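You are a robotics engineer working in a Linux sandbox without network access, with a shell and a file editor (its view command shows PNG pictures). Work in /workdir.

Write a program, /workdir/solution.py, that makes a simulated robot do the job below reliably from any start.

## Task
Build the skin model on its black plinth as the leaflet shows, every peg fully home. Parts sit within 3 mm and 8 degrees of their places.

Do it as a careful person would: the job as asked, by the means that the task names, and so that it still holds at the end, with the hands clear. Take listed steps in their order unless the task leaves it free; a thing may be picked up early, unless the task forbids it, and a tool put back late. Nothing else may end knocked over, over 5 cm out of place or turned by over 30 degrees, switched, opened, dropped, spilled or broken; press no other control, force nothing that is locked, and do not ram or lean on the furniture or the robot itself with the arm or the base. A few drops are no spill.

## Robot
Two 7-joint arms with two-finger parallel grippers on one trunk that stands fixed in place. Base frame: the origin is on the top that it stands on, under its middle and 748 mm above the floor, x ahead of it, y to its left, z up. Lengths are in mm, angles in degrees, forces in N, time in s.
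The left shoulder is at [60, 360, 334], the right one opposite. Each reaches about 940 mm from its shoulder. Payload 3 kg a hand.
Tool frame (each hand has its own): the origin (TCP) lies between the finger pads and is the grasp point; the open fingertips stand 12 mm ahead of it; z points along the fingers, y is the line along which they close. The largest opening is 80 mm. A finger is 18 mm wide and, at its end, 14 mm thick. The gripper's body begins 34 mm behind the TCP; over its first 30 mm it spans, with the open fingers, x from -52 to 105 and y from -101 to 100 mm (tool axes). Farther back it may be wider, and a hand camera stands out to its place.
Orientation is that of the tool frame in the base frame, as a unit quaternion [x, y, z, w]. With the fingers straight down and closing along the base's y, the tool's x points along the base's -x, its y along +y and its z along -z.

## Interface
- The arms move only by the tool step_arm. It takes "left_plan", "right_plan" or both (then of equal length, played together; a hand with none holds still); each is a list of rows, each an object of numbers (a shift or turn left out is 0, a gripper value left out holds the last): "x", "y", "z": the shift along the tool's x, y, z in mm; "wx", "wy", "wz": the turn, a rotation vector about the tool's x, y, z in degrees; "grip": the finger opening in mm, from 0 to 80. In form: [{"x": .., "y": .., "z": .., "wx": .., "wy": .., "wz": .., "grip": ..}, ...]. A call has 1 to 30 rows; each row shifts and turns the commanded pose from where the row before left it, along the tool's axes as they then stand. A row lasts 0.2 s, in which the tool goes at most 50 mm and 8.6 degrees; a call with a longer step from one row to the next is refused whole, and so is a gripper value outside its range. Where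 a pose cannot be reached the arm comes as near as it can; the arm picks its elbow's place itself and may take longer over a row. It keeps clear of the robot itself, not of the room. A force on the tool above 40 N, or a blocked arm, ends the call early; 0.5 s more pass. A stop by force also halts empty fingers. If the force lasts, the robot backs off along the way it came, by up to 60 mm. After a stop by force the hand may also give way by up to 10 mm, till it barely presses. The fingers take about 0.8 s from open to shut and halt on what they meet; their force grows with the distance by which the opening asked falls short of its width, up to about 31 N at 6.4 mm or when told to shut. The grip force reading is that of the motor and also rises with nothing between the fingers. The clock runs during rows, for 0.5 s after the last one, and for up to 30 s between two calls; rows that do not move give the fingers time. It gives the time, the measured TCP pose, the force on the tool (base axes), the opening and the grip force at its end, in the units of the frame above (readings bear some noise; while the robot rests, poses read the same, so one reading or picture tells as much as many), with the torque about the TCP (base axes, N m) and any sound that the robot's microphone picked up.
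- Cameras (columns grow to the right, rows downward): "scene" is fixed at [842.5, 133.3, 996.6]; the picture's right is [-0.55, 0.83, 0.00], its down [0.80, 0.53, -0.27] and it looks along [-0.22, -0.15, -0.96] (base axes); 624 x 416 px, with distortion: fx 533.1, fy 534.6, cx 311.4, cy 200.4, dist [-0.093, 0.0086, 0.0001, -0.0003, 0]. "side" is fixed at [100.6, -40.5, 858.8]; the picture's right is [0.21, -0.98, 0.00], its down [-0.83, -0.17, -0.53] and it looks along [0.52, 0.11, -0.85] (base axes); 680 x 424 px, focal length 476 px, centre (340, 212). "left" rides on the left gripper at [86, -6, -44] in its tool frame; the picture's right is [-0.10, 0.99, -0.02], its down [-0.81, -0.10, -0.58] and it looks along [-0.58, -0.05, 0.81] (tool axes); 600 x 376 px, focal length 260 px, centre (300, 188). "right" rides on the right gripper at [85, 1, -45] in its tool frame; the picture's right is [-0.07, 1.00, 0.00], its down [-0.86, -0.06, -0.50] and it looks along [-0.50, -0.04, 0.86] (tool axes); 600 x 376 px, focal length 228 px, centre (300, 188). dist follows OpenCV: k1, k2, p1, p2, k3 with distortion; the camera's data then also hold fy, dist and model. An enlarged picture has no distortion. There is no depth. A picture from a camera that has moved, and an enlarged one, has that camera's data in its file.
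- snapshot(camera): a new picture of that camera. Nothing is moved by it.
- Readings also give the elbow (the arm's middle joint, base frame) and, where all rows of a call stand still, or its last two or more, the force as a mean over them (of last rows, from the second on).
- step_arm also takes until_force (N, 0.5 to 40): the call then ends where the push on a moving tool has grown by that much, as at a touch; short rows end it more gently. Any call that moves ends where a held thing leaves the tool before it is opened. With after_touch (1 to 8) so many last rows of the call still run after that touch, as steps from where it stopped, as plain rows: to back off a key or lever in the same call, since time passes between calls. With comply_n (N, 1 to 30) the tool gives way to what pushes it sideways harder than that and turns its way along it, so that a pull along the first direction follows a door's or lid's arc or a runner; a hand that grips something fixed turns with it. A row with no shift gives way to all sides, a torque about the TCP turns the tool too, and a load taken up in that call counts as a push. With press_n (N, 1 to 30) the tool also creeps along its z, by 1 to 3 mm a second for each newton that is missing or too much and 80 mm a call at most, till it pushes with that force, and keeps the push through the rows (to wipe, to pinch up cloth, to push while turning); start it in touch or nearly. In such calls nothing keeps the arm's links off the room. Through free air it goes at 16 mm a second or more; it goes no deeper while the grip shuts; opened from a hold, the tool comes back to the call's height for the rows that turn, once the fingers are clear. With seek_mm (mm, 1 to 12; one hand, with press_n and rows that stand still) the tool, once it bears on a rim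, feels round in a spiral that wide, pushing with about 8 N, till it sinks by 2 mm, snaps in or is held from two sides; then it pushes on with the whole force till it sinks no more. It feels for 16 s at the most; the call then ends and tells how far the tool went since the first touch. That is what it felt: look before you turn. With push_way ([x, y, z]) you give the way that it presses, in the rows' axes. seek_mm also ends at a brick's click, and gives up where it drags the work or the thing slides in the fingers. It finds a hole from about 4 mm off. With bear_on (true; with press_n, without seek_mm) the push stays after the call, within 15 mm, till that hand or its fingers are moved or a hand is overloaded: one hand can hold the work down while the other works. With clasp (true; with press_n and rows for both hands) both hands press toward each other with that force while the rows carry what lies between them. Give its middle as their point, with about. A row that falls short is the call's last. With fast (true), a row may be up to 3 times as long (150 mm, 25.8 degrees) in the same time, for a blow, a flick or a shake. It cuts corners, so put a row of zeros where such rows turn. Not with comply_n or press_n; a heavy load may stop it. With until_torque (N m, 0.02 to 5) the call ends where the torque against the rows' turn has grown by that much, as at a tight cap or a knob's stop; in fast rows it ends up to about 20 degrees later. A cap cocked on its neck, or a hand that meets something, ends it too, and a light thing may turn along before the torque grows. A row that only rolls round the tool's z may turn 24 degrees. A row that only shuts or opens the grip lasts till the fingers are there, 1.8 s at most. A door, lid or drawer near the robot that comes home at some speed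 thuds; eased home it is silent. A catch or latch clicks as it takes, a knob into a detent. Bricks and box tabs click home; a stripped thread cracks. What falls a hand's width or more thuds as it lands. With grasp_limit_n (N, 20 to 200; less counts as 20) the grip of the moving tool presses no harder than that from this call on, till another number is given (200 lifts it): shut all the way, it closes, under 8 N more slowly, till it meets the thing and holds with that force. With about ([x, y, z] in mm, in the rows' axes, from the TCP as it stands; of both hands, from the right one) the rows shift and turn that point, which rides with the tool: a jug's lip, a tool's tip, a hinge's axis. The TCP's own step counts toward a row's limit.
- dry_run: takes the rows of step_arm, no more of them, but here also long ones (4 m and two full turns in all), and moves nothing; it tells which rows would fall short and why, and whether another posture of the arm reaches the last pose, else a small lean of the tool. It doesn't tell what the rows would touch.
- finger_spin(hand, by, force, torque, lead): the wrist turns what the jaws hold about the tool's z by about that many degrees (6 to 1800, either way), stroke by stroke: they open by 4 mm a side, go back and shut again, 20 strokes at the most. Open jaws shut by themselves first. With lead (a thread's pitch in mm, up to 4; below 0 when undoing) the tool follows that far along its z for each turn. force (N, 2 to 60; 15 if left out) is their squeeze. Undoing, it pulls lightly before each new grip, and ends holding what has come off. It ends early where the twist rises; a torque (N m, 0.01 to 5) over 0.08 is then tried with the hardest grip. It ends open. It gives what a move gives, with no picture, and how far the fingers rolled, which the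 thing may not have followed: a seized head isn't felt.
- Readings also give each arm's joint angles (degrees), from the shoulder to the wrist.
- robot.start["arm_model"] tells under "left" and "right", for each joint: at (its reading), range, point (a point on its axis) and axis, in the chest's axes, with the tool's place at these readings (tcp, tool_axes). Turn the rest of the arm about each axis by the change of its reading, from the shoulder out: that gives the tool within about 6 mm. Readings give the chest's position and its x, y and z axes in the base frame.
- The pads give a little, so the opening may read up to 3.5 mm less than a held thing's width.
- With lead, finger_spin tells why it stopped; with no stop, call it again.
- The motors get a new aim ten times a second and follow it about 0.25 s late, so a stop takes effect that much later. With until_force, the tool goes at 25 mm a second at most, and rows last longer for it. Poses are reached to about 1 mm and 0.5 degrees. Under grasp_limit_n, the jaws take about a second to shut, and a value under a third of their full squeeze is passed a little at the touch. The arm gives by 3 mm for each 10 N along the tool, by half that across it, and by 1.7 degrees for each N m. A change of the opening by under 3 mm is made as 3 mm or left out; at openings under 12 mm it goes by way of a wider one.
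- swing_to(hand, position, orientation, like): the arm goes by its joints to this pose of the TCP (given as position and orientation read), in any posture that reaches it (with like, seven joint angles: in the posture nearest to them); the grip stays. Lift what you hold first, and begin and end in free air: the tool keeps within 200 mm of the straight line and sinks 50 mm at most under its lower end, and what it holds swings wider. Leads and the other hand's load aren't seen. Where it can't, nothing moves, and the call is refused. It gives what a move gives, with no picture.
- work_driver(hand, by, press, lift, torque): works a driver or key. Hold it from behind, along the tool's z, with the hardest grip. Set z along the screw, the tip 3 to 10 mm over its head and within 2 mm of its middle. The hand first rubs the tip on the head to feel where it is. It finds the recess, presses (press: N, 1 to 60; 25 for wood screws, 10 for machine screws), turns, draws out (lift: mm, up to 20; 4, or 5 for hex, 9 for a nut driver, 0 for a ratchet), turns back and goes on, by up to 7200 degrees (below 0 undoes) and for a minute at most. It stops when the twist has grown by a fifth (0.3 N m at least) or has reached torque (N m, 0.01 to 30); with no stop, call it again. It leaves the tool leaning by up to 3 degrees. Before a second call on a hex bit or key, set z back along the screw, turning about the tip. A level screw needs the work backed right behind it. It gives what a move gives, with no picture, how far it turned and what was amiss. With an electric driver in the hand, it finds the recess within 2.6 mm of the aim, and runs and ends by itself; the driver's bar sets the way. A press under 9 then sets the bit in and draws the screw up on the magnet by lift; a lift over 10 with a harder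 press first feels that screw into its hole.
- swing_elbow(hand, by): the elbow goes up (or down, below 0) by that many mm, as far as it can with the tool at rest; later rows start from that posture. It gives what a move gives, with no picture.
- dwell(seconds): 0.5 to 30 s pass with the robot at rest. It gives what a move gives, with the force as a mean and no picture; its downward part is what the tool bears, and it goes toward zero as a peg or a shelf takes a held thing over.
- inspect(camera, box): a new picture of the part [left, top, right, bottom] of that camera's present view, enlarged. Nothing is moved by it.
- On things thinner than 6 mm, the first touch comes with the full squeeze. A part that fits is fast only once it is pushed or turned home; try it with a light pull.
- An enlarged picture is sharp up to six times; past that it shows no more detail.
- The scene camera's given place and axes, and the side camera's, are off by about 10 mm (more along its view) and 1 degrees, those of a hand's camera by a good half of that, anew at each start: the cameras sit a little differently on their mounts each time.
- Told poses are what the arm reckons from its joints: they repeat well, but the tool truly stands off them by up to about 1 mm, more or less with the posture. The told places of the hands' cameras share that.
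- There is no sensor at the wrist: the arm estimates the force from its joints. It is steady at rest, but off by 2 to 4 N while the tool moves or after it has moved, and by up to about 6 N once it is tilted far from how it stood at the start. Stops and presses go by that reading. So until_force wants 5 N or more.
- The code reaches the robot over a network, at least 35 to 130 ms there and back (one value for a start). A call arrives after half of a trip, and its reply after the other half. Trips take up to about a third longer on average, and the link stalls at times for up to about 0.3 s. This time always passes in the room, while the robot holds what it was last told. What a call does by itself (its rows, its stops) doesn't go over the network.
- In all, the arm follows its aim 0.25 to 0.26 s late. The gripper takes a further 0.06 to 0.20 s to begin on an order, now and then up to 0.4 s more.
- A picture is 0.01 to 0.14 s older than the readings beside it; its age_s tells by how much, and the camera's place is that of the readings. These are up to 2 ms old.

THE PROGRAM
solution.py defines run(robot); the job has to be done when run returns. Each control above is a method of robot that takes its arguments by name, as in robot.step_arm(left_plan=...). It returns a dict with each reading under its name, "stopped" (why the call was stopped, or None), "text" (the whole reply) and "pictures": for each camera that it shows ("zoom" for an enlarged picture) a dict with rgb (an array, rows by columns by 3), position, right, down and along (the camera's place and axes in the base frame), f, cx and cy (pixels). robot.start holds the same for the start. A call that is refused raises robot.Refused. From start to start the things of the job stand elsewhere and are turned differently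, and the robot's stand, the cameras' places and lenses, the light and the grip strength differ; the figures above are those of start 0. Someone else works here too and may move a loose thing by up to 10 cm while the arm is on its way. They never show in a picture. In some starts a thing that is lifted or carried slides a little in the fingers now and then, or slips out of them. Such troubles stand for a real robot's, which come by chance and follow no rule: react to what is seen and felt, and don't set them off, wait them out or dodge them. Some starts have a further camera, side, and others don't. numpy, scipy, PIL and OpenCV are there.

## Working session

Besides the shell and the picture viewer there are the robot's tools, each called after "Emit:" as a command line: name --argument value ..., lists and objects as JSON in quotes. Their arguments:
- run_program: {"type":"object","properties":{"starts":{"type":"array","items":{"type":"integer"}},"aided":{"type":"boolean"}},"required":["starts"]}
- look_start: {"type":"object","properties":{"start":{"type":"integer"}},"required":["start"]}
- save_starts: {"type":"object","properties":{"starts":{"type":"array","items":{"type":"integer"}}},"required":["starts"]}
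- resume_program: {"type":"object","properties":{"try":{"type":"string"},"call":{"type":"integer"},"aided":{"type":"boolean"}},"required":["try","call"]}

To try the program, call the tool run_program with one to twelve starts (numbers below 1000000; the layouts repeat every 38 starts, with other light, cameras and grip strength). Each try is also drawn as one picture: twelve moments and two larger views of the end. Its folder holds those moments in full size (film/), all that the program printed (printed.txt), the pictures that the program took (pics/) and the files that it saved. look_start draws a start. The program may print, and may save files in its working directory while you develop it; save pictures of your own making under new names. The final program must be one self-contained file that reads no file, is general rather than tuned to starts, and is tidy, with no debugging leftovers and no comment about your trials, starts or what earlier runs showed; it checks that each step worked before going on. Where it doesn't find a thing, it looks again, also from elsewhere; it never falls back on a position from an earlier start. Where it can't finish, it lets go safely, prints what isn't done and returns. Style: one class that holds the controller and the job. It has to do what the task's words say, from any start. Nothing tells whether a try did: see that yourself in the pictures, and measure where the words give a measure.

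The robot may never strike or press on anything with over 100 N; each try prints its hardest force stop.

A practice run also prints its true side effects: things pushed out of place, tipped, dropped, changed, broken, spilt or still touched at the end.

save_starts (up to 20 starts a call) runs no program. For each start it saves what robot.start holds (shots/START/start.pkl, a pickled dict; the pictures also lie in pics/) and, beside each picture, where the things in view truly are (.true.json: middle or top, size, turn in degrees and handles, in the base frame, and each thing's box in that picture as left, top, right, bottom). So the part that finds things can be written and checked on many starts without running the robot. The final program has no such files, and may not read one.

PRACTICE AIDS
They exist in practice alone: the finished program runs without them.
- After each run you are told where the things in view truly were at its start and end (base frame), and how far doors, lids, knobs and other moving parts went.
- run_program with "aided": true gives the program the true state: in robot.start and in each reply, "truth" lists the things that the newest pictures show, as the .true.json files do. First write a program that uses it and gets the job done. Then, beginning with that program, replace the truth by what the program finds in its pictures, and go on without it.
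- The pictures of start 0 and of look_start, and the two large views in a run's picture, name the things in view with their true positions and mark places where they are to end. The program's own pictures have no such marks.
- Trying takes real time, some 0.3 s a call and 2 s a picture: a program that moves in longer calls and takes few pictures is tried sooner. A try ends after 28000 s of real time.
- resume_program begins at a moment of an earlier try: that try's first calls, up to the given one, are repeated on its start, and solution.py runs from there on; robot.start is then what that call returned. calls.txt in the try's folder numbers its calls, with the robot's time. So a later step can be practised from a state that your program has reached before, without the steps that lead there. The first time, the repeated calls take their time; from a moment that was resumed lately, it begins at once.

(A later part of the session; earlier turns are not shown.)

```bash
cd /workdir; cat src/30_pictures.py
```

```text
# ---------------------------------------------------------------- pictures

# Hue, saturation and brightness, with the bare table as neutral and of brightness 1.
COLOURS = {
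    'board': ((160, 225), (0.12, 0.48), (0.5, 9)),
    'plinth': ((-90, 400), (-1, 0.35), (-1, 0.56)),
    'fat': ((35, 62), (0.33, 2), (0.3, 9)),
    'dermis': ((-38, 19), (0.15, 0.45), (0.25, 9)),
    'epidermis': ((-3, 31), (0.28, 0.66), (0.15, 9)),
    'horny': ((13, 54), (0.11, 0.4), (0.3, 9)),
    'artery': ((-18, 11), (0.42, 2), (0.15, 9)),
    'vein': ((208, 238), (0.44, 2), (0.2, 9)),
    'nerve': ((-90, 400), (-1, 0.15), (0.5, 9)),
    'sweat': ((125, 175), (0.32, 2), (0.2, 9)),
    'follicle': ((256, 302), (0.26, 2), (0.25, 9)),
    'oil': ((18, 40), (0.52, 2), (0.25, 9)),
    'hair': ((-90, 400), (-1, 0.45), (-1, 0.85)),
    'table': ((-90, 400), (-1, 0.12), (0.48, 9)),
}
TINTS = [(1, 1, 1), (1, 1, 1), (1, 1.03, 0.96), (1, 0.97, 1.04)]
PROFILE = 22        # the most steps that are taken to either side of an edge


def read_camera(picture):
    axes = Rotation.from_matrix(np.array([picture['right'], picture['down'], picture['along']]).T)
    return Record(pose=frame(picture['position'], axes.as_matrix()), f=float(picture['f']),
                  centre=np.array([picture['cx'], picture['cy']]) - 0.5, size=np.array(picture['rgb'].shape[1::-1]))


def develop(view, white):
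    """Prepares a picture: `tones` for finding edges, `hsv` for telling colours."""
    rgb = view.rgb.astype(np.float32)
    soft = cv2.GaussianBlur(rgb, (0, 0), 0.7)
    red, green, blue = soft.transpose(2, 0, 1)
    view.tones = np.dstack([rgb.mean(2) + 25, 1.5 * (red - green), 1.2 * (blue - green)])
    view.hsv = cv2.cvtColor(soft / white.astype(np.float32), cv2.COLOR_RGB2HSV)
    view.hsv[..., 0] = (view.hsv[..., 0] + 50) % 360 - 50
    view.masks = {}


def grain(view):
    """For each pixel, the direction across the edge there as a vector at twice its angle, up to 1 long."""
    if 'grain' not in view.masks:
        size = view.f / 250
        tones = cv2.GaussianBlur(view.tones, (0, 0), 0.7 * size)
        down, right = np.array(np.gradient(tones, axis=(0, 1))) / tones[..., :1] * np.float32(size)
        doubled = np.dstack([(right ** 2 - down ** 2).sum(2), 2 * (right * down).sum(2)])
        slope = np.linalg.norm(doubled, axis=2) ** 0.5
        crest = slope - cv2.morphologyEx(slope, cv2.MORPH_OPEN, np.ones((2 * int(1.5 * size) + 1,) * 2, np.uint8))
        sharpness = np.clip(3 * (crest - 0.7 * np.median(slope)) / (slope + 0.02), 0, 1)
        view.masks['grain'] = unit(doubled) * sharpness[..., None]
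    return view.masks['grain']


def colour_mask(view, name):
    """How well each pixel has the thing's colour, from 0 to 255."""
    if name not in view.masks:
        mask = 255
        for channel, (low, high), soft in zip(view.hsv.transpose(2, 0, 1), COLOURS[name], (8, 0.08, 0.14)):
            mask = mask * np.clip(np.minimum(channel - low, high - channel) / soft + 0.5, 0, 1)
        brightness, width = view.hsv[..., 2], 2 * int(view.f / 32) + 1
        if name == 'hair':          # a thin streak that is darker than both its sides
            beside = cv2.morphologyEx(brightness, cv2.MORPH_CLOSE, np.ones((width, width), np.uint8))
            mask = mask * np.clip((0.85 - brightness / (beside + 1e-3)) / 0.15, 0, 1)
        if name == 'nerve':         # as pale as the table, but never far from an edge
            edges = np.linalg.norm(cv2.GaussianBlur(grain(view), (0, 0), width / 16), axis=2) > 0.3
            mask = mask * cv2.dilate(np.uint8(edges), np.ones((width, width), np.uint8))
        view.masks[name] = mask.astype(np.uint8)
    return view.masks[name]


def project(view, points):
    """Pixels of the points, their depths, and which of them lie in the picture."""
    local = apply(inverse(view.pose), points)
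    depth = np.maximum(local[..., 2], 1)
    pixels = view.f * local[..., :2] / depth[..., None] + view.centre
    return pixels, depth, (depth > 20) & (pixels > 3).all(-1) & (pixels < view.size - 4).all(-1)


def sample(image, pixels):
    flat = pixels.reshape(len(pixels), -1, 2).astype(np.float32)
    values = cv2.remap(image, flat, None, cv2.INTER_LINEAR, borderMode=cv2.BORDER_REPLICATE)
    return values.reshape(pixels.shape[:-1] + image.shape[2:]).astype(np.float32)


def in_sight(view, points, screens):
    seen = project(view, points)[2]
    for shape, pose in view.screens + screens:
        if seen.any():
            margin = 2 if shape is PALM or shape is FINGER else -0.7
            seen[seen] = ~screened(shape, pose, points[seen], view.pose[:3, 3], margin)
    return seen


def visible_edges(view, shape, pose, screens):
    """Points on the shape's edges that show in the view, the edges' directions (with the shape on
    their one and same side) and which of them lie on its silhouette."""
    points, directions, left, right = shape.edges.transpose(1, 0, 2)
    rays = unit(apply(inverse(pose), view.pose[:3, 3]) - points)
    facing = np.array([(left * rays).sum(1), (right * rays).sum(1)])
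    bend = (left * right).sum(1)
    rim = facing[0] * facing[1] < 0
    across = np.cross(rays, directions)
    keep = (rim | (facing.min(0) > 0.08) & ((bend < 0.8) | (bend > 0.9999))) & (np.linalg.norm(across, axis=1) > 0.2)
    directions = directions * np.where((across * (left + right)).sum(1) < 0, -1, 1)[:, None]
    points, directions, rim = apply(pose, points[keep]), directions[keep] @ pose[:3, :3].T, rim[keep]
    seen = in_sight(view, points, screens)
    seen[seen] = ~screened(shape, pose, points[seen], view.pose[:3, 3], -0.06)
    return points[seen], directions[seen], rim[seen]


def match_edges(view, name, shape, pose, screens, span):
    """Seeks the picture's edges up to `span` mm beside the shape's.  Gives the edge points, the
    directions across them, the size of a pixel there, how far that way the likeliest edge lies and its
    strength, and as a `profile` in steps of `stride` how likely an edge is at each distance."""
    points, directions, rim = visible_edges(view, shape, pose, screens)
    if len(points) < 4:
        return None
    across = unit(np.cross(view.pose[:3, 3] - points, directions))
    pixels = project(view, points)[0]
    along = unit(project(view, points + 0.1 * directions)[0] - pixels)
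    shift = (project(view, points + 0.1 * across)[0] - pixels) * 10
    shift -= along * (shift * along).sum(1, keepdims=True)
    pixel = 1 / np.linalg.norm(shift, axis=1)
    count = int(np.clip(np.median(span / pixel) / 0.7, 4, PROFILE))
    stride, steps = np.maximum(span, 2.2 * pixel) / count, np.arange(-count - 3, count + 4)
    lines = pixels[:, None] + (stride[:, None] * steps)[..., None] * shift[:, None]
    tones = sample(view.tones, lines[:, :, None] + along[:, None, None] * [[-1.2], [0], [1.2]]).mean(2)
    slope = np.linalg.norm(tones[:, 3:-1] - tones[:, 1:-3], axis=2)
    before, peak, after = slope[:, :-2], slope[:, 1:-1], slope[:, 2:]
    strength = np.clip(np.log(50 * peak / tones[:, 3:-3, 0] + 1e-6) / 2.5, 0, 1.5) * (peak >= before) * (peak > after)
    colour = sample(colour_mask(view, name), lines) / 255 if name in COLOURS else np.zeros(lines.shape[:2])
    colour_ends = np.clip(colour[:, :-6] + colour[:, 1:-5] - colour[:, 5:-1] - colour[:, 6:], -0.3, 1.5)
    merit = strength * (0.6 + colour_ends * rim[:, None])
    best = np.arange(len(points)), (merit * np.exp(-0.9 * (steps[3:-3] / count) ** 2)).argmax(1)
    fraction = np.clip(0.5 * (after - before)[best] / np.maximum((2 * peak - before - after)[best], 1e-6), -0.5, 0.5)
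    return Record(points=points, across=across, rim=rim, pixel=pixel, offset=(best[1] - count + fraction) * stride,
                  strength=np.minimum(strength[best] * 2, 1), stride=stride,
                  profile=np.pad(np.sqrt(merit), ((0, 0), (PROFILE - count + 1,) * 2)))


def effect(match, axes):
    """How far each matched edge moves across itself for a shift along, or a turn about, the axes."""
    return np.c_[match.across @ axes[:3, :3], np.cross(match.points - axes[:3, 3], match.across) @ axes[:3, :3]]


def outline_match(views, profile, places, axis):
    """How well the views show a turned shape's outline, given as (height, radius) pairs, at each place."""
    total, count = np.zeros(len(places)), np.full(len(places), 1.5)
    height, radius = np.float32(profile[1:] + profile[:-1]).T / 2
    rise, swell = np.float32(profile[1:] - profile[:-1]).T
    for view in views:
        pixels, _, seen = project(view, places)
        seen[seen] = gripper_mask(view)[tuple(pixels[seen, ::-1].astype(int).T)]
        for chunk in np.array_split(np.flatnonzero(seen), seen.sum() // 5000 + 1) if seen.any() else ():
            side = np.cross(axis, unit(places[chunk] - view.pose[:3, 3]))
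            centre, up, out = (np.complex64(project(view, places[chunk] + way)[0] @ [[1], [1j]])
                               for way in (0, axis, unit(side)))
            flanks = []
            for way in (out - centre, centre - out):
                spots, run = centre + height * (up - centre) + radius * way, rise * (up - centre) + swell * way
                edges = sample(grain(view), np.dstack([spots.real, spots.imag])).view(np.complex64)[..., 0]
                flanks.append(-(edges * np.exp(-2j * np.angle(run))).real)
            weight = np.linalg.norm(side, axis=1)
            total[chunk] += weight * (np.minimum(*flanks) + sum(flanks)).mean(1) / 3
            count[chunk] += weight
    return total / count


def gripper_mask(view):
    """1 where the view is free of both grippers."""
    if 'free' not in view.masks:
        grid = np.stack(np.meshgrid(*(np.arange(2, n, 4) for n in view.size)), -1)
        rays = unit(np.dstack([(grid - view.centre) / view.f, np.ones(grid.shape[:2])])).reshape(-1, 3)
        hidden = sum(screened(shape, pose, apply(view.pose, 330 * rays), view.pose[:3, 3], 3)
                     for shape, pose in view.screens)
        view.masks['free'] = cv2.resize(np.uint8(hidden == 0).reshape(grid.shape[:2]), tuple(view.size))
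    return view.masks['free']


# The space over the table in which things are sought, as a grid indexed by z, y, x.
CELL, GRID_ORIGIN, GRID_SIZE = 2.5, np.array([200, -680, -20]), (256, 544)


def grid_points(cells, height):
    return np.c_[np.asarray(cells)[:, ::-1] * CELL + GRID_ORIGIN[:2], np.full(len(cells), height)]


def look_up(grid, points):
    """The values of a grid over the table at these points."""
    cells = np.clip((points - GRID_ORIGIN)[..., :2] / CELL + 0.5, 0, np.subtract(GRID_SIZE, 1)).astype(int)
    x, y = np.moveaxis(cells, -1, 0)
    return grid[y, x]


def skyline(bodies, margin):
    """For each cell, the height of the (shape, pose) pairs there, all grown by the margin."""
    heights = np.full(GRID_SIZE[::-1], -99.0)
    spots = grid_points(np.argwhere(heights), -99)
    for shape, pose in bodies:
        near = np.flatnonzero(np.hypot(*(spots - apply(pose, shape.middle)).T[:2]) < shape.radius + 2 * margin)
        enter, leave = crossing(shape, apply(inverse(pose), spots[near]), pose[2, :3], margin)
        heights.flat[near] = np.maximum(heights.flat[near], np.where(enter < leave, leave, 0).max(1) - 99)
    return heights


def grid_to_pixels(view, height):
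    camera = np.array([[view.f, 0, view.centre[0]], [0, view.f, view.centre[1]], [0, 0, 1]]) @ inverse(view.pose)[:3]
    return camera @ [[CELL, 0, GRID_ORIGIN[0]], [0, CELL, GRID_ORIGIN[1]], [0, 0, height], [0, 0, 1]]


def agreement(views, name, heights, table=None):
    """For each cell at these heights, the share of the views that show the colour there.  Where
    the floor has that colour too, the views count only as far as the given table reaches."""
    votes = np.zeros((len(heights), GRID_SIZE[1], GRID_SIZE[0], 2), np.uint16)
    for view in views:
        layers = np.dstack([colour_mask(view, name) * gripper_mask(view), 255 * gripper_mask(view)])
        rows = np.arange(view.size[1])
        layers[view.pose[2, 2] + view.pose[2, 1] * (rows - view.centre[1]) / view.f > -0.3] = 0
        if table is not None:
            floor = cv2.warpPerspective(np.uint8(table), grid_to_pixels(view, 0), tuple(view.size)) == 0
            coloured, all_floor = layers[floor].sum(0)
            layers[floor] *= coloured < 0.12 * all_floor
        for level, height in zip(votes, heights):
            level += cv2.warpPerspective(layers, grid_to_pixels(view, height), GRID_SIZE,
                                         flags=cv2.INTER_LINEAR | cv2.WARP_INVERSE_MAP)
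    return np.divide(votes[..., 0], np.maximum(votes[..., 1], 600), dtype=np.float32)


def triangulated_features(views):
    """Places of the printed details that show in two views."""
    finder, places = cv2.SIFT_create(900, contrastThreshold=0.025), [np.zeros((0, 3))]
    features = []
    for view in views:
        spots, looks = finder.detectAndCompute(cv2.cvtColor(view.rgb, cv2.COLOR_RGB2GRAY), None)
        if len(spots) > 2:
            pixels = np.array([spot.pt for spot in spots])
            rays = np.c_[(pixels - view.centre) / view.f, np.ones(len(spots))] @ view.pose[:3, :3].T
            features.append((view.pose[:3, 3], unit(rays), looks))
    for (eye_a, rays_a, looks_a), (eye_b, rays_b, looks_b) in itertools.combinations(features, 2):
        pairs = [m for m, n in cv2.BFMatcher().knnMatch(looks_a, looks_b, k=2) if m.distance < 0.75 * n.distance]
        a, b = rays_a[[m.queryIdx for m in pairs]], rays_b[[m.trainIdx for m in pairs]]
        normal, base = np.cross(a, b), eye_b - eye_a
        good = (np.linalg.norm(normal, axis=1) > 0.15) & (np.abs(unit(normal) @ base) < 1.5)
        distance = (np.cross(base, b[good]) * normal[good]).sum(1) / (normal[good] ** 2).sum(1)
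        places.append(eye_a + a[good] * distance[:, None])
    return np.vstack(places)
```

```bash
cd /workdir; cat src/50_seeing.py
```

```text
    # ------------------------------------------------------------ measuring in pictures

    def camera_at(self, hand, tool):
        """The hand's camera as it stands with the tool at this pose."""
        return Record(**dict(vars(self.cameras[hand]), pose=tool @ self.mounts[hand] @ self.mount_error[hand]))

    def look(self, hand, points=None):
        """Takes a picture: the whole view, or the part of it that shows these points."""
        if points is None:
            return self.as_view(hand, self.robot.snapshot(camera=hand)['pictures'][hand])
        camera = self.camera_at(hand, self.tool(hand))
        pixels = np.clip(project(camera, points)[0], 0, camera.size)
        half = camera.size / 2 * np.clip(((np.ptp(pixels, axis=0) + 20) / camera.size).max(), 1 / 6, 1)
        centre = np.clip((pixels.min(0) + pixels.max(0)) / 2, half, camera.size - half)
        corners = np.r_[centre - half, centre + half].round().astype(int).tolist()
        return self.as_view(hand, self.robot.inspect(camera=hand, box=corners)['pictures']['zoom'], self.cast[hand])

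    def as_view(self, hand, picture, cast=1):
        view = read_camera(picture)
        view.pose = view.pose @ self.mount_error[hand]
        view.hand, view.rgb = hand, np.ascontiguousarray(picture['rgb'], np.uint8)
        view.screens = gripper(self.tool(hand), self.gap(hand)) + self.body(OTHER[hand])
        develop(view, self.white[hand] * cast)
        return view

    def rescale(self, scale):
        self.scale = scale
        self.shapes.update({name: scaled(shape, scale) for name, shape in SHAPES.items()})

    def edges_of(self, view, name, span):
        return match_edges(view, name, self.shapes[name], self.poses[name], self.things(name, 'board', 'table'), span)

    def fit(self, views, loose, spans, fixed=(), riders=(), shake=0.01, calibrate=False):
        """Moves things so that their edges meet those in the views, seeking ever less widely.

        `loose` gives each thing's uncertainty: (mm, degrees), or six values and the frame that they
        hold in.  `fixed` things only steady the views, each of which may be off by `shake` mm.
        `riders` go with the plinth.  With `calibrate`, the cameras' mounts and the kit's scale are fitted too.
        """
        spreads, axes = [], {}
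        for name, spread in loose.items():
            own_frame = np.ndim(spread[1]) == 2
            axes[name] = spread[1] if own_frame else frame(self.middle(name))
            spreads.append(spread[0] if own_frame else np.repeat(spread, 3))
        spreads += [np.repeat([shake, shake / 6], 3)] * len(views)
        spreads += [np.repeat([8, 1] if calibrate else [1e-4, 1e-5], 3)] * 2
        spreads = (np.array(spreads) * np.repeat([1, np.pi / 180], 3)).ravel()
        spreads = np.r_[spreads, [0.3] * 2 * len(views), 0.05 if calibrate else 1e-7]
        slots = {key: slice(6 * i, 6 * i + 6) for i, key in enumerate([*loose, *range(len(views)), *HANDS])}
        moved = np.zeros(len(spreads))

        for span in spans:
            rows, matches = [], []
            for (i, view), name in itertools.product(enumerate(views), sorted({*loose, *fixed})):
                match = self.edges_of(view, name, span)
                if match is not None:
                    row = np.zeros((len(match.points), len(spreads)))
                    if name in loose:
                        row[:, slots[name]] = effect(match, axes[name])
                        row[:, -2 * i - 2] = match.rim      # its size in a picture says little of its distance
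                        outward = ((match.points - self.middle(name)) * match.across).sum(1)
                        row[:, -2 * i - 3] = outward * 2 / self.shapes[name].radius
                    if name in riders:
                        row[:, slots['plinth']] = effect(match, axes['plinth'])
                    row[:, slots[i]] = row[:, slots[view.hand]] = -effect(match, view.pose)
                    row[:, -1] = ((match.points - self.poses[name][:3, 3]) * match.across).sum(1)
                    rows.append(row * spreads)
                    matches.append((match.offset, match.strength, np.hypot(0.15, 0.4 * match.pixel)))
            if not rows:
                return
            rows, (offset, strength, noise) = np.vstack(rows), np.hstack(matches)
            noise, step = np.hypot(noise, span / 5), np.zeros(len(spreads))
            for slack in (3, 2, 1.3, 1.3):
                weight = 0.25 * strength / noise ** 2 / (1 + ((offset - rows @ step) / (slack * noise)) ** 2) ** 2
                step = np.linalg.solve((rows.T * weight) @ rows + np.eye(len(step)), rows.T @ (weight * offset) - moved)
            moved += step
            change = {key: nudged(np.eye(4), (step * spreads)[slot], np.zeros(3)) for key, slot in slots.items()}
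            for name, mover in [*zip(loose, loose), *((rider, 'plinth') for rider in riders)]:
                self.poses[name] = axes[mover] @ change[mover] @ inverse(axes[mover]) @ self.poses[name]
            for i, view in enumerate(views):
                view.pose = view.pose @ change[view.hand] @ change[i]
            if calibrate:
                self.mount_error = {hand: self.mount_error[hand] @ change[hand] for hand in HANDS}
                self.rescale(self.scale * (1 + step[-1] * spreads[-1]))

    def snap(self, views, name, spread, axes, span):
        """Moves a part to wherever within `span` mm its edges meet the most of those in the views.
        `spread` is its uncertainty along and about the given axes."""
        matches = [match for match in (self.edges_of(view, name, span) for view in views) if match]
        if not matches:
            return
        spread = np.array(spread) * np.repeat([1, np.pi / 180], 3)
        effects = np.vstack([effect(match, axes) * spread / match.stride[:, None] for match in matches])
        some = self.rng.permutation(len(effects))[:900]
        effects, profiles = effects[some], np.vstack([match.profile for match in matches])[some]
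        stride, results = np.median(np.concatenate([match.stride for match in matches])), []
        for start in range(4):
            step = self.rng.normal(size=6) * 0.5 * bool(start)
            for blur in (span / 5, span / 10, 0.6):
                table = ndimage.gaussian_filter1d(profiles, max(blur / stride, 0.8), axis=1, mode='constant')
                for way in np.vstack([np.eye(6), unit(self.rng.normal(size=(8, 6)) ** 3), np.eye(6)]):
                    steps = step + np.outer(np.r_[0, self.rng.normal(size=12) / 6, self.rng.uniform(-2, 2, 24)], way)
                    columns = np.clip(steps @ effects.T + PROFILE + 1.5, 0, 2 * PROFILE + 2).astype(int)
                    merits = table[np.arange(len(table)), columns].sum(1) * (1 - 0.004 * (steps ** 2).sum(1))
                    step = steps[merits.argmax()]
            results.append((merits.max(), step))
        step = max(results, key=lambda result: result[0])[1] * spread
        self.poses[name] = axes @ nudged(np.eye(4), step, np.zeros(3)) @ inverse(axes) @ self.poses[name]

    def evidence(self, views, name):
        """How many of a thing's edge points the views should show, the share of them that they do show, the
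        same for those that run across its length, and the share of its surface that has its colour."""
        found, crosswise, coloured = [[]], [[]], [[]]
        for view in views:
            match = self.edges_of(view, name, 1.5)
            if match is not None:
                found.append(match.strength * np.exp(-(match.offset / np.hypot(0.6, 0.7 * match.pixel)) ** 4))
                crosswise.append((match.across @ self.poses[name][:3, 0]) ** 2)
                inner = apply(self.poses[name], self.shapes[name].inner)
                inner = inner[in_sight(view, inner, self.things(name, 'board', 'table'))]
                if len(inner) and name in COLOURS:
                    coloured.append(sample(colour_mask(view, name), project(view, inner)[0]) / 255)
        found, crosswise, coloured = map(np.concatenate, (found, crosswise, coloured))
        return Record(count=len(found), edges=found.sum() / (len(found) + 3),
                      colour=coloured.sum() / (len(coloured) + 1),
                      ends=(found @ crosswise + 1.5) / (crosswise.sum() + 2))

    def has_slid(self, views, name):
        """Whether a layer lies further along its own length than it is thought to."""
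        return name in LAYERS and self.evidence(views, name).ends < 0.45

    # ------------------------------------------------------------ finding things

    def guess_board(self, views):
        """The rough pose and scale of the blue board with the dark plinth on it."""
        blue, dark = agreement(views, 'board', [3])[0], agreement(views, 'plinth', [18])[0]
        patch = ndimage.binary_opening(blue > 0.45, iterations=2)
        labels, count = ndimage.label(ndimage.binary_dilation(patch, iterations=12))
        if not count:
            raise Setback('the board is not to be seen')
        patch &= labels == np.bincount(labels[patch]).argmax()
        centre, size, yaw = cv2.minAreaRect(grid_points(np.argwhere(patch), 0)[:, :2].astype(np.float32))
        spots = self.rng.uniform(SHAPES['board'].low, SHAPES['board'].high, (20000, 3))
        on_plinth = (abs(spots - PLINTH_PLACE) < SHAPES['plinth'].high).all(1)

        def pose(guess):
            return frame((*guess[:2], 3)) @ turn('z', guess[2])

        def merit(guess):
            points = apply(pose(guess), spots * guess[3])
            votes = np.where(on_plinth, 2 * look_up(dark, points) - 0.8, look_up(blue, points) - 0.35)
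            return votes.sum() * guess[3] ** 2

        best = np.array([*centre, (yaw + 90 * (size[0] < size[1])) % 180, 0.96])
        for step in np.geomspace(25, 1, 300):
            best = max(best, best + self.rng.normal(size=4) * step * (1, 1, 0.1, 0.002), key=merit)
        return pose(best), best[3]

    def find_board(self, views):
        """Balances the colours on the table, finds board and plinth and calibrates on them."""
        bare = box(np.arange(350, 650, 15), np.r_[-600:-380:15, 390:610:15], (0,))
        for hand in HANDS:
            own = [view for view in views if view.hand == hand]
            shades = [sample(view.rgb, project(view, bare)[0])[in_sight(view, bare, [])] for view in own]
            self.white[hand] = np.median(np.vstack(shades), axis=0)
            for view in own:
                develop(view, self.white[hand])
        board, scale = self.guess_board(views)
        self.rescale(scale)
        self.poses.update(board=board)
        self.fit(views, {'board': ((20, 20, 10, 0.3, 0.3, 3), board)}, (20, 14, 10, 7), calibrate=True)
        board = self.poses['board']
        self.poses.update(holders=board, plinth=board @ frame(PLINTH_PLACE * self.scale))
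        self.calibrate(views, ('board', 'holders', 'plinth'), (9, 7, 5, 3, 2, 1))
        if min(self.evidence(views, name).edges for name in ('holders', 'plinth')) < 0.4:
            raise Setback('the plinth is not to be seen')

    def calibrate(self, views, names, spans):
        level = ((5, 5, 5, 0.1, 0.1, 2), self.poses['plinth'])
        loose = {name: level if name in ('board', 'holders', 'plinth') else (3, 3) for name in names}
        self.fit(views, loose, spans, calibrate=True)
        self.poses['table'] = frame((0, 0, self.poses['plinth'][2, 3] + self.shapes['board'].low[2]))

    def follow_board(self, views):
        """Locates board and plinth anew, as both may slide; what is built goes with the plinth."""
        riders = {name: inverse(self.poses['plinth']) @ self.poses[name] for name in PARTS if self.is_built(name)}
        seen = self.evidence(views, 'plinth')
        if min(seen.edges, seen.ends) < 0.4:
            self.seek_plinth(views, riders)
        loose = {name: (SLIDING, frame(self.middle(name))) for name in ('board', 'holders', 'plinth')}
        for name, (spread, axes) in loose.items():
            self.snap(views, name, spread, axes, 14)
        self.fit(views, loose, (2, 1), shake=0.6)
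        self.place_plinth(self.poses['plinth'], riders)

    def place_plinth(self, plinth, riders):
        self.poses.update({name: plinth @ pose for name, pose in riders.items()}, plinth=plinth)

    def seek_plinth(self, views, riders):
        """Seeks the plinth by its dark rim, all round where it stood."""
        shape, former = self.shapes['plinth'], self.poses['plinth']
        dark = agreement(views, 'plinth', height_range(self.thing('plinth'))[1:])[0]
        rim = np.clip(shape.skin, shape.low + 7, shape.high - 7)
        probes = np.array([rim, 2 * shape.skin - rim])[:, ::3]
        guesses = [former @ frame((x, y, 0)) @ turn('z', yaw)
                   for x, y, yaw in box(range(-126, 127, 7), range(-126, 127, 7), range(-44, 45, 4))]
        guesses.sort(key=lambda guess: look_up(dark, apply(guess, probes)).mean(1) @ (-1, 1))
        options = []
        for guess in [former, *guesses[:8]]:
            self.place_plinth(guess, riders)
            self.snap(views, 'plinth', SLIDING, guess, 10)
            options.append((self.credibility(views, 'plinth'), self.poses['plinth']))
        self.place_plinth(max(options, key=lambda option: option[0])[1], riders)

    def find_leaflet(self, views):
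        """Finds the leaflet, which leans behind the board, so as to keep clear of it."""
        points = triangulated_features(views) - (0, 0, self.table_height())
        behind = apply(inverse(self.poses['board']), points)[:, 1] > 130
        points = points[behind & (points[:, 0] > 40) & (abs(points[:, 2] - 140) < 125) & (abs(points[:, 1]) < 450)]
        best = (20, None)
        for yaw in np.arange(-35, 35, 0.5):
            x, y, z = apply(turn('z', -yaw), points).T
            foot = x + z * 150 / 266
            on_sheet = abs(foot - np.median(foot)) < 3 if len(foot) else foot
            if on_sheet.sum() > best[0]:
                place = np.median(foot[on_sheet]), np.percentile(y[on_sheet], (0.5, 99.5)).mean(), self.table_height()
                best = on_sheet.sum(), turn('z', yaw) @ frame(place)
        if best[1] is None:
            raise Setback('the leaflet is not to be seen')
        self.poses['leaflet'] = best[1]

    def map_table(self, views):
        """Marks the table's extent, and the cells on it that are bare."""
        bare = sum(agreement(views, name, [self.table_height() + 3])[0] for name in ('table', 'board')) > 0.55
        labels, _ = ndimage.label(ndimage.binary_closing(ndimage.binary_opening(bare, iterations=3), iterations=5))
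        cells = np.argwhere(labels == np.bincount(labels[labels > 0]).argmax())[:, ::-1].astype(np.int32)
        self.table = cv2.fillConvexPoly(np.zeros(bare.shape, np.uint8), cv2.convexHull(cells), 1) > 0
        self.bare = self.table & ndimage.binary_closing(bare, iterations=1)

    def colour_volume(self, views, name):
        """Where over the table the views agree on the part's colour, outside all known things."""
        heights = np.arange(GRID_ORIGIN[2], 125, CELL)
        volume = agreement(views, name, heights, self.table)
        volume *= volume * ndimage.binary_dilation(self.table, iterations=4)
        for level, height in zip(volume, heights):
            cells = np.argwhere(level > 0.12)
            points = grid_points(cells, height)
            for other, pose in self.without(name).items():
                shape, local = self.shapes[other], apply(inverse(pose), points)
                margin = {'leaflet': 6, 'board': 0, 'table': -1}.get(other, 1.5)
                near = np.flatnonzero(((local > shape.low - 6) & (local < shape.high + 6)).all(1))
                level[tuple(cells[near[depth_outside(shape, local[near]) < margin]].T)] = 0
        return volume

    def guess_by_colour(self, volume, shape, rest):
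        """Merits, middles and rotations near `rest` with which the shape would fill the coloured space."""
        probes = np.vstack([shape.inner, shape.halo]) - shape.middle
        signs = np.r_[np.full(len(shape.inner), 1 / len(shape.inner)), np.full(len(shape.halo), -1 / len(shape.halo))]

        def climb(guess, shift, lean, spin):
            steps = self.rng.normal(size=(70, 6)) * np.r_[shift, shift, shift / 2, np.radians([lean, lean, spin])]
            lengthwise = guess[2][:, shape.size.argmax()]
            steps[:, :3] += np.outer(self.rng.normal(size=70) * shift * shape.radius / 30, lengthwise)
            steps[0] = 0
            places, rotations = guess[1] + steps[:, :3], Rotation.from_rotvec(steps[:, 3:]).as_matrix() @ guess[2]
            points = probes @ np.swapaxes(rotations, 1, 2) + places[:, None]
            fill = ndimage.map_coordinates(volume, ((points - GRID_ORIGIN) / CELL).T[::-1], order=1).T @ signs
            return fill.max(), places[fill.argmax()], rotations[fill.argmax()]

        *sides, height = np.ptp(apply(rest, shape.corners), axis=0) / CELL
        mass = ndimage.uniform_filter(volume ** 2, (int(height), *[int(max(sides) / 2) + 2] * 2), mode='constant')
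        heap = ndimage.gaussian_filter(mass.max(0), max(sides) / 5)
        peaks = np.argwhere((heap == ndimage.maximum_filter(heap, 9)) & (heap > max(0.02 * heap.max(), 1e-4)))
        for y, x in sorted(peaks, key=lambda cell: -heap[tuple(cell)])[:10]:
            level = np.average(np.arange(len(volume)), weights=mass[:, y, x] ** 2 + 1e-12)
            place = np.array([x, y, level]) * CELL + GRID_ORIGIN
            starts = [climb((0, place, (turn('z', yaw) @ rest)[:3, :3]), max(sides) / 6 + 2, 3, 8)
                      for yaw in range(0, 360, 20)]
            for guess in sorted(starts, key=lambda g: -g[0])[:3]:
                for size in (6, 5, 4, 4, 3, 3, 2, 2, 1.5, 1):
                    guess = climb(guess, size, *[min(size * 70 / shape.radius, 10)] * 2)
                yield guess

    def guess_by_outline(self, views, volume, rest):
        """The same for the nerve ending, whose colour hardly differs from the table's."""
        bulb = NERVE_OUTLINE[NERVE_OUTLINE[:, 1].argmax(), 0] * self.scale
        lying, heights = rest[2, 2] < 0.5, np.arange(len(volume)) * CELL + GRID_ORIGIN[2]
        places = np.vstack([grid_points(np.argwhere(level > 0.5), height) for level, height in zip(volume, heights)
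                            if abs(height - self.table_height() - (17 if lying else 50)) < 19])
        for yaw in range(0, 360, 15 if lying else 360):
            rotation = (turn('z', yaw) @ rest)[:3, :3]
            some = places[self.rng.random(len(places)) < (0.4 if lying else 1)]
            merits = outline_match(views, NERVE_OUTLINE * self.scale - (bulb, 0), some, rotation[:, 2])
            for i in np.argsort(-merits)[:20 if lying else 300]:
                yield merits[i], some[i] + rotation @ (self.shapes['nerve'].middle - (0, 0, bulb)), rotation

    def guess_by_streak(self, volume, rest):
        """The same for the hair shaft, which only its length tells from other thin, dark streaks."""
        ridge = volume - ndimage.uniform_filter(volume, 7)
        cells = np.argwhere((ridge > 0.15) & (ridge > 0.9 * ndimage.maximum_filter(ridge, 3)))
        cells = cells[np.argsort(-ridge[tuple(cells.T)])[:4000]]
        stops = np.r_[np.linspace(-0.42, 0.42, 10), -0.62, 0.62] * self.shapes['hair'].size[2] / CELL
        for yaw, lean in itertools.product(range(0, 180, 4), range(-40, 41, 5)):
            rotation = (turn('z', yaw) @ turn('x', lean) @ rest)[:3, :3]
            along = ndimage.map_coordinates(ridge, (cells[:, None] + np.outer(stops, rotation[::-1, 2])).T, order=0)
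            merits = along[:-2].mean(0) - along[-2:].clip(0).max(0) / 2
            for i in np.argsort(-merits)[:3]:
                yield merits[i], cells[i, ::-1] * CELL + GRID_ORIGIN, rotation

    def likely_poses(self, views, name):
        """Distinct poses that a part may have: those in the holes that take it, then a few for each way it can rest."""
        yield [self.poses[seat.host] @ seat.pose for seat in self.open_seats(name)]
        shape, volume, supports = self.shapes[name], self.colour_volume(views, name), self.things(name, 'leaflet')
        for rest in PARTS[name].rests:
            if name == 'nerve':
                guesses = self.guess_by_outline(views, volume, rest)
            elif name == 'hair':
                guesses = self.guess_by_streak(volume, rest)
            else:
                guesses = self.guess_by_colour(volume, shape, rest)
            guesses, poses = sorted(guesses, key=lambda guess: -guess[0]), []
            for merit, place, rotation in guesses:
                pose = frame(place, rotation) @ frame(-shape.middle)
                apart = (depth_outside(shape, apply(inverse(other) @ pose, shape.corners)).max() for other in poses)
                if merit <= 0.4 * guesses[0][0] or len(poses) == 8:
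                    break
                if min(apart, default=99) > 3 + shape.radius / 8 and clearance([(shape, pose)], supports, 14) < 14:
                    poses.append(pose)
            yield poses

    def credibility(self, views, name, colourless=0.35):
        """How well the views bear out a part's pose, from 0 to 1; `colourless` is the most that edges alone earn."""
        seen = self.evidence(views, name)
        return seen.edges * min(1, seen.colour + colourless) * min(1, seen.count / 80)

    def trails_on(self, views, name):
        """How clearly a part's colour goes on past its ends, as that of a lead would, from 0 to 1."""
        shape, offsets = self.shapes[name], [np.arange(-6, 7, 1.5)] * 3
        offsets[shape.size.argmax()] = np.array([-1, 1]) * (shape.size.max() / 2 + 12)
        points = apply(self.poses[name], shape.middle + box(*offsets))
        seen = [in_sight(view, points, self.things()) for view in views]
        coloured = [sample(colour_mask(view, name), project(view, points)[0]) / 255 for view in views]
        return (np.multiply(seen, coloured).sum(0) / (np.sum(seen, axis=0) + 0.5)).max() ** 2

    def look_alike(self, name):
        """How well the first survey already showed such a thing here, while the part itself lay elsewhere."""
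        first, here, poses = self.first_survey, self.thing(name), self.poses
        if name not in first.poses or clearance(here, [(self.shapes[name], first.poses[name])]) < 3:
            return 0
        self.poses = dict(first.poses)
        original = self.credibility(first.views, name)
        self.poses[name] = poses[name]
        double, self.poses = self.credibility(first.views, name), poses
        return double * (double < original)

    def certainty(self, views, name):
        """The credibility of a part's pose, less what a look-alike accounts for."""
        credibility = self.credibility(views, name)
        return credibility * max(0, 1 - (self.look_alike(name) / (credibility + 0.01)) ** 4)

    def could_rest(self, name):
        """Whether a part's pose lets it lie on something, without sinking in or standing on its tip."""
        pose, others = self.poses[name], self.things(name, 'leaflet')
        inner = apply(pose, self.shapes[name].inner)
        buried = sum(depth_outside(other, apply(inverse(place), inner)) < -1.5 for other, place in others)
        on_tip = pose[2, 2] < -0.9 and bool(PARTS[name].spares)
        sunk = np.mean(buried > 0) > 0.6 or height_range(self.thing(name))[0] < self.table_height() - 4
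        return clearance(self.thing(name), others) < 4 and not sunk and not on_tip

    def pin_down(self, views, name):
        """Fits a part whose pose is known only roughly."""
        shape, size = self.shapes[name], self.shapes[name].size
        spread = np.r_[2 + size / 14, np.minimum(700 / np.sqrt(size @ size - size ** 2), 14)]
        for span in (spread[:3].max() + 3, 6):
            self.snap(views, name, spread, self.poses[name] @ frame(shape.middle), span)
        self.fit(views, {name: (3, 5)}, (2, 1.5, 1))

    def turn_right_way(self, views, name):
        """Of the poses that give a part nearly the same outline, takes the one whose details show."""
        centre, found = frame((0, 0, PARTS[name].height * self.scale / 2)), self.poses[name]
        options = []
        for flip in [None] + PARTS[name].flips:
            if flip is not None:
                self.poses[name] = squared(found, centre[:3, 3]) @ centre @ flip @ inverse(centre)
                self.pin_down(views, name)
            seen = self.evidence(views, name)
            options.append((self.could_rest(name), (seen.edges - 0.45) * seen.count, self.poses[name]))
        self.poses[name] = max(options, key=lambda option: option[:2])[2]

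    def detect(self, views, name):
        """Seeks a part, or a better pose for it, anywhere in the views; tells how surely it was found."""
        best = (max(self.credibility(views, name), 0.4), self.poses[name]) if name in self.poses else (0.4, None)
        for guesses in self.likely_poses(views, name):
            fitted = []
            for guess in guesses:
                self.poses[name] = guess
                self.pin_down(views, name)
                fitted.append((self.certainty(views, name), self.poses[name]))
            for merit, pose in sorted(fitted, key=lambda option: -option[0])[:3]:
                if merit > max(0.25, best[0] - 0.2):
                    self.poses[name] = pose
                    if any(self.is_seated(name, seat, 4) for seat in self.open_seats(name)):
                        merit *= 1.15
                    else:
                        self.turn_right_way(views, name)
                        merit = self.certainty(views, name) * (1 - 0.5 * self.trails_on(views, name))
                    option = merit * self.could_rest(name), self.poses[name]
                    best = max(best, option, key=lambda option: option[0])
            if best[0] > 0.7:
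                break
        self.poses.pop(name, None)
        if best[1] is not None:
            self.poses[name] = best[1]
        return best[0] * (name in self.poses)
```

```bash
cd /workdir; cp core.py solution.py; python3 -m pyflakes solution.py 2>&1 | head; grep -nE "open\(|pickle|truth|imwrite|\.save" solution.py | head; md5sum solution.py; df -h /workdir | tail -1
```

```text
python3.13: No module named pyflakes
110bbe27af37807e33a6202cd3471857  solution.py
/dev/vda        252G  9.8G   72G  13% /
```

Emit:
run_program --starts '[40000,50000,60000,70000,90000]'

```text
start 40000: the program ran to its end; ended at 728 s after 563 calls; force stops 0; side effects: none; picture: runs/034_start40000/film.png
truly, at the start (base frame, mm): fat layer middle [471.0, -224.0, 24.0], turned 9.0 degrees; dermis block middle [462.0, -148.0, 39.0], turned 2.0 degrees; epidermis layer middle [340.0, -7.0, 19.0], turned 100.0 degrees; horny layer middle [395.0, 69.0, 15.0], turned -71.0 degrees; artery loop middle [405.0, 212.0, 41.0], turned 129.0 degrees; vein loop middle [353.0, 413.0, 33.0], turned 83.0 degrees; sweat gland middle [515.0, 274.0, 47.0], turned 145.0 degrees; nerve ending middle [517.0, 205.0, 35.0], turned 50.0 degrees; hair follicle middle [559.0, 290.0, 44.0], turned 119.0 degrees; oil gland middle [549.0, 342.0, 14.0], turned 120.0 degrees; model plinth middle [486.0, 46.0, 20.0], turned 93.0 degrees; skin model board middle [449.0, 44.0, 21.0], turned 93.0 degrees; red lead middle [319.0, 556.0, 3.0]; skin model leaflet middle [167.0, 31.0, 133.0], turned 90.0 degrees
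truly, at the end (base frame, mm): fat layer middle [486.0, 46.0, 41.0], turned 93.0 degrees; dermis block middle [472.0, 46.0, 82.0], turned 93.0 degrees; epidermis layer middle [473.0, 46.0, 118.0], turned 93.0 degrees; horny layer middle [475.0, 8.0, 130.0], turned 93.0 degrees; artery loop middle [504.0, -42.0, 72.0], turned 93.0 degrees; vein loop middle [502.0, 4.0, 72.0], turned 94.0 degrees; sweat gland middle [496.0, 99.0, 79.0], turned 117.0 degrees; nerve ending middle [495.0, 138.0, 67.0], turned 36.0 degrees; hair follicle middle [499.0, 55.0, 76.0], turned 78.0 degrees; oil gland middle [499.0, 55.0, 91.0], turned 66.0 degrees; hair shaft middle [499.0, 54.0, 129.0], turned -124.0 degrees; yellow plug middle [393.0, -611.0, 7.0], turned -171.0 degrees; yellow lead middle [434.0, -491.0, 3.0]; black lead middle [328.0, -519.0, 4.0]; yellow plug middle [469.0, -594.0, 7.0], turned 174.0 degrees; red lead middle [319.0, 556.0, 3.0]
The skin model is built.

start 50000: the program ran to its end; ended at 760 s after 544 calls; force stops 0; side effects: none; picture: runs/034_start50000/film.png
truly, at the start (base frame, mm): fat layer middle [585.0, -330.0, 22.0], turned 138.0 degrees; dermis block middle [507.0, -215.0, 37.0], turned 171.0 degrees; epidermis layer middle [415.0, 5.0, 16.0], turned -100.0 degrees; horny layer middle [466.0, -38.0, 12.0], turned -88.0 degrees; artery loop middle [655.0, 233.0, 39.0], turned 73.0 degrees; vein loop middle [454.0, 363.0, 31.0], turned -31.0 degrees; sweat gland middle [574.0, 140.0, 45.0], turned 2.0 degrees; nerve ending middle [486.0, 112.0, 33.0], turned -117.0 degrees; hair follicle middle [460.0, 302.0, 42.0], turned 177.0 degrees; oil gland middle [376.0, 367.0, 3.0], turned 46.0 degrees; hair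 shaft middle [444.0, 181.0, 51.0], turned 87.0 degrees; model plinth middle [562.0, -19.0, 17.0], turned 87.0 degrees; skin model board middle [523.0, -17.0, 18.0], turned 87.0 degrees; red lead middle [441.0, 504.0, -1.0]; blue lead middle [331.0, 505.0, -1.0]; red plug middle [467.0, 608.0, 3.0], turned -51.0 degrees
truly, at the end (base frame, mm): fat layer middle [562.0, -19.0, 39.0], turned 88.0 degrees; dermis block middle [547.0, -18.0, 82.0], turned 87.0 degrees; epidermis layer middle [548.0, -18.0, 119.0], turned 87.0 degrees; horny layer middle [546.0, -57.0, 131.0], turned 87.0 degrees; artery loop middle [571.0, -112.0, 72.0], turned 87.0 degrees; vein loop middle [573.0, -63.0, 72.0], turned -93.0 degrees; sweat gland middle [578.0, 35.0, 78.0], turned -10.0 degrees; nerve ending middle [579.0, 76.0, 66.0], turned -129.0 degrees; hair follicle middle [576.0, -12.0, 75.0], turned -160.0 degrees; oil gland middle [576.0, -12.0, 91.0], turned -62.0 degrees; hair shaft middle [576.0, -11.0, 130.0], turned 115.0 degrees; blue plug middle [390.0, 585.0, 3.0], turned -26.0 degrees; red plug middle [423.0, 610.0, 3.0], turned -59.0 degrees; red lead middle [441.0, 504.0, -1.0]; yellow lead middle [345.0, -572.0, 0.0]; black plug middle [335.0, -592.0, 3.0], turned 17.0 degrees
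The skin model is built.

start 60000: the program ran to its end; ended at 822 s after 572 calls; force stops 0; side effects: none; picture: runs/034_start60000/film.png
truly, at the start (base frame, mm): fat layer middle [610.0, -398.0, 15.0], turned 83.0 degrees; dermis block middle [534.0, -212.0, 33.0], turned 5.0 degrees; epidermis layer middle [438.0, -22.0, 12.0], turned -98.0 degrees; horny layer middle [496.0, -40.0, 8.0], turned -89.0 degrees; artery loop middle [662.0, 185.0, 35.0], turned -42.0 degrees; vein loop middle [470.0, 247.0, 35.0], turned -3.0 degrees; sweat gland middle [526.0, 151.0, 43.0], turned -83.0 degrees; nerve ending middle [482.0, 181.0, 29.0], turned -118.0 degrees; hair follicle middle [579.0, 265.0, 38.0], turned -118.0 degrees; oil gland middle [662.0, 289.0, 7.0], turned -91.0 degrees; hair shaft middle [425.0, 174.0, 47.0], turned 168.0 degrees; model plinth middle [580.0, -24.0, 13.0], turned 91.0 degrees; skin model board middle [540.0, -25.0, 14.0], turned 91.0 degrees; red lead middle [429.0, 530.0, -5.0]
truly, at the end (base frame, mm): fat layer middle [580.0, -24.0, 35.0], turned 92.0 degrees; dermis block middle [565.0, -24.0, 78.0], turned 91.0 degrees; epidermis layer middle [565.0, -25.0, 116.0], turned 91.0 degrees; horny layer middle [566.0, -64.0, 128.0], turned 91.0 degrees; artery loop middle [596.0, -117.0, 68.0], turned -88.0 degrees; vein loop middle [594.0, -68.0, 68.0], turned -88.0 degrees; sweat gland middle [592.0, 30.0, 74.0], turned -75.0 degrees; nerve ending middle [590.0, 72.0, 62.0], turned -151.0 degrees; hair follicle middle [593.0, -16.0, 71.0], turned -170.0 degrees; oil gland middle [594.0, -16.0, 87.0], turned -148.0 degrees; hair shaft middle [594.0, -16.0, 127.0], turned 152.0 degrees; red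 lead middle [429.0, 530.0, -5.0]; black lead middle [332.0, -560.0, -5.0]; blue plug middle [362.0, 622.0, -1.0], turned -170.0 degrees; black plug middle [405.0, -626.0, -1.0], turned 22.0 degrees; blue lead middle [325.0, 518.0, -5.0]
Looking again, as the horny layer is no longer where it was.
The skin model is built.

start 70000: the program ran to its end; ended at 839 s after 595 calls; force stops 0; side effects: none; picture: runs/034_start70000/film.png
truly, at the start (base frame, mm): fat layer middle [604.0, -316.0, 20.0], turned 24.0 degrees; dermis block middle [557.0, -181.0, 36.0], turned 12.0 degrees; epidermis layer middle [444.0, 0.0, 15.0], turned -90.0 degrees; horny layer middle [509.0, -13.0, 11.0], turned -76.0 degrees; artery loop middle [405.0, 245.0, 37.0], turned 178.0 degrees; vein loop middle [647.0, 146.0, 37.0], turned -88.0 degrees; sweat gland middle [550.0, 202.0, 43.0], turned 142.0 degrees; nerve ending middle [691.0, 194.0, 24.0], turned 25.0 degrees; hair follicle middle [578.0, 299.0, 41.0], turned -79.0 degrees; oil gland middle [352.0, 256.0, 2.0], turned 59.0 degrees; hair shaft middle [439.0, 185.0, 49.0], turned 127.0 degrees; red lead middle [417.0, 468.0, -2.0]; model plinth middle [591.0, -8.0, 16.0], turned 93.0 degrees; skin model board middle [553.0, -10.0, 16.0], turned 93.0 degrees; red plug middle [480.0, 564.0, 2.0], turned -136.0 degrees; red plug middle [408.0, 575.0, 2.0], turned 155.0 degrees
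truly, at the end (base frame, mm): fat layer middle [591.0, -8.0, 38.0], turned 93.0 degrees; dermis block middle [577.0, -9.0, 80.0], turned 93.0 degrees; epidermis layer middle [577.0, -9.0, 117.0], turned 93.0 degrees; horny layer middle [580.0, -47.0, 129.0], turned 93.0 degrees; artery loop middle [610.0, -99.0, 70.0], turned 93.0 degrees; vein loop middle [607.0, -51.0, 70.0], turned -87.0 degrees; sweat gland middle [602.0, 45.0, 76.0], turned 113.0 degrees; nerve ending middle [600.0, 86.0, 64.0], turned 17.0 degrees; hair follicle middle [605.0, 0.0, 73.0], turned -133.0 degrees; oil gland middle [604.0, 0.0, 89.0], turned 7.0 degrees; hair shaft middle [604.0, 0.0, 128.0], turned 66.0 degrees; red plug middle [408.0, 575.0, 2.0], turned 155.0 degrees; red plug middle [480.0, 564.0, 2.0], turned -136.0 degrees; black lead middle [361.0, -606.0, -1.0]; red lead middle [417.0, 468.0, -2.0]; blue lead middle [295.0, 551.0, 4.0]
Looking again, as the horny layer is no longer where it was.
The skin model is built.

start 90000: the program ran to its end; ended at 704 s after 521 calls; force stops 0; side effects: none; picture: runs/034_start90000/film.png
truly, at the start (base frame, mm): fat layer middle [537.0, -274.0, 18.0], turned -14.0 degrees; dermis block middle [534.0, -152.0, 34.0], turned -4.0 degrees; epidermis layer middle [404.0, 35.0, 12.0], turned -89.0 degrees; horny layer middle [494.0, 87.0, 8.0], turned 95.0 degrees; artery loop middle [396.0, 348.0, 35.0], turned -7.0 degrees; vein loop middle [687.0, -27.0, 35.0], turned 64.0 degrees; sweat gland middle [473.0, 220.0, 42.0], turned 90.0 degrees; nerve ending middle [634.0, 256.0, 29.0], turned 46.0 degrees; hair follicle middle [542.0, 425.0, 31.0], turned 64.0 degrees; oil gland middle [652.0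, 338.0, 7.0], turned -8.0 degrees; hair shaft middle [444.0, 266.0, 47.0], turned -59.0 degrees; red lead middle [424.0, 528.0, -5.0]; model plinth middle [579.0, 44.0, 13.0], turned 91.0 degrees; skin model board middle [539.0, 43.0, 14.0], turned 91.0 degrees; blue lead middle [379.0, 578.0, -3.0]; skin model leaflet middle [221.0, -37.0, 124.0], turned 99.0 degrees
truly, at the end (base frame, mm): fat layer middle [579.0, 44.0, 36.0], turned 92.0 degrees; dermis block middle [564.0, 43.0, 80.0], turned 92.0 degrees; epidermis layer middle [564.0, 43.0, 117.0], turned 92.0 degrees; horny layer middle [565.0, 4.0, 130.0], turned 92.0 degrees; artery loop middle [595.0, -50.0, 69.0], turned -89.0 degrees; vein loop middle [594.0, 0.0, 69.0], turned 91.0 degrees; sweat gland middle [592.0, 99.0, 76.0], turned 95.0 degrees; nerve ending middle [590.0, 143.0, 63.0], turned 32.0 degrees; hair follicle middle [592.0, 52.0, 73.0], turned -7.0 degrees; oil gland middle [592.0, 52.0, 89.0], turned -63.0 degrees; hair shaft middle [593.0, 52.0, 129.0], turned -111.0 degrees; yellow plug middle [438.0, -537.0, -2.0], turned 177.0 degrees; blue lead middle [379.0, 578.0, -3.0]; black plug middle [367.0, -576.0, -2.0], turned -112.0 degrees; red lead middle [424.0, 528.0, -5.0]; black plug middle [347.0, -582.0, -2.0], turned -4.0 degrees
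The skin model is built.
```

```bash
cd /workdir; ls runs/034_start40000 | head; ls runs/034_start40000/film | head -20; cat runs/034_start40000/printed.txt; tail -3 runs/034_start40000/calls.txt | cut -c1-200
```

```text
calls.txt
film
film.png
pics
printed.txt
solution.py
00_0s.png
01_25s.png
02_48s.png
03_111s.png
04_149s.png
05_186s.png
06_238s.png
07_297s.png
08_370s.png
09_487s.png
10_602s.png
11_728s.png
The skin model is built.
561 724.9 s swing_to
562 724.9 s snapshot
563 727.9 s swing_to
```

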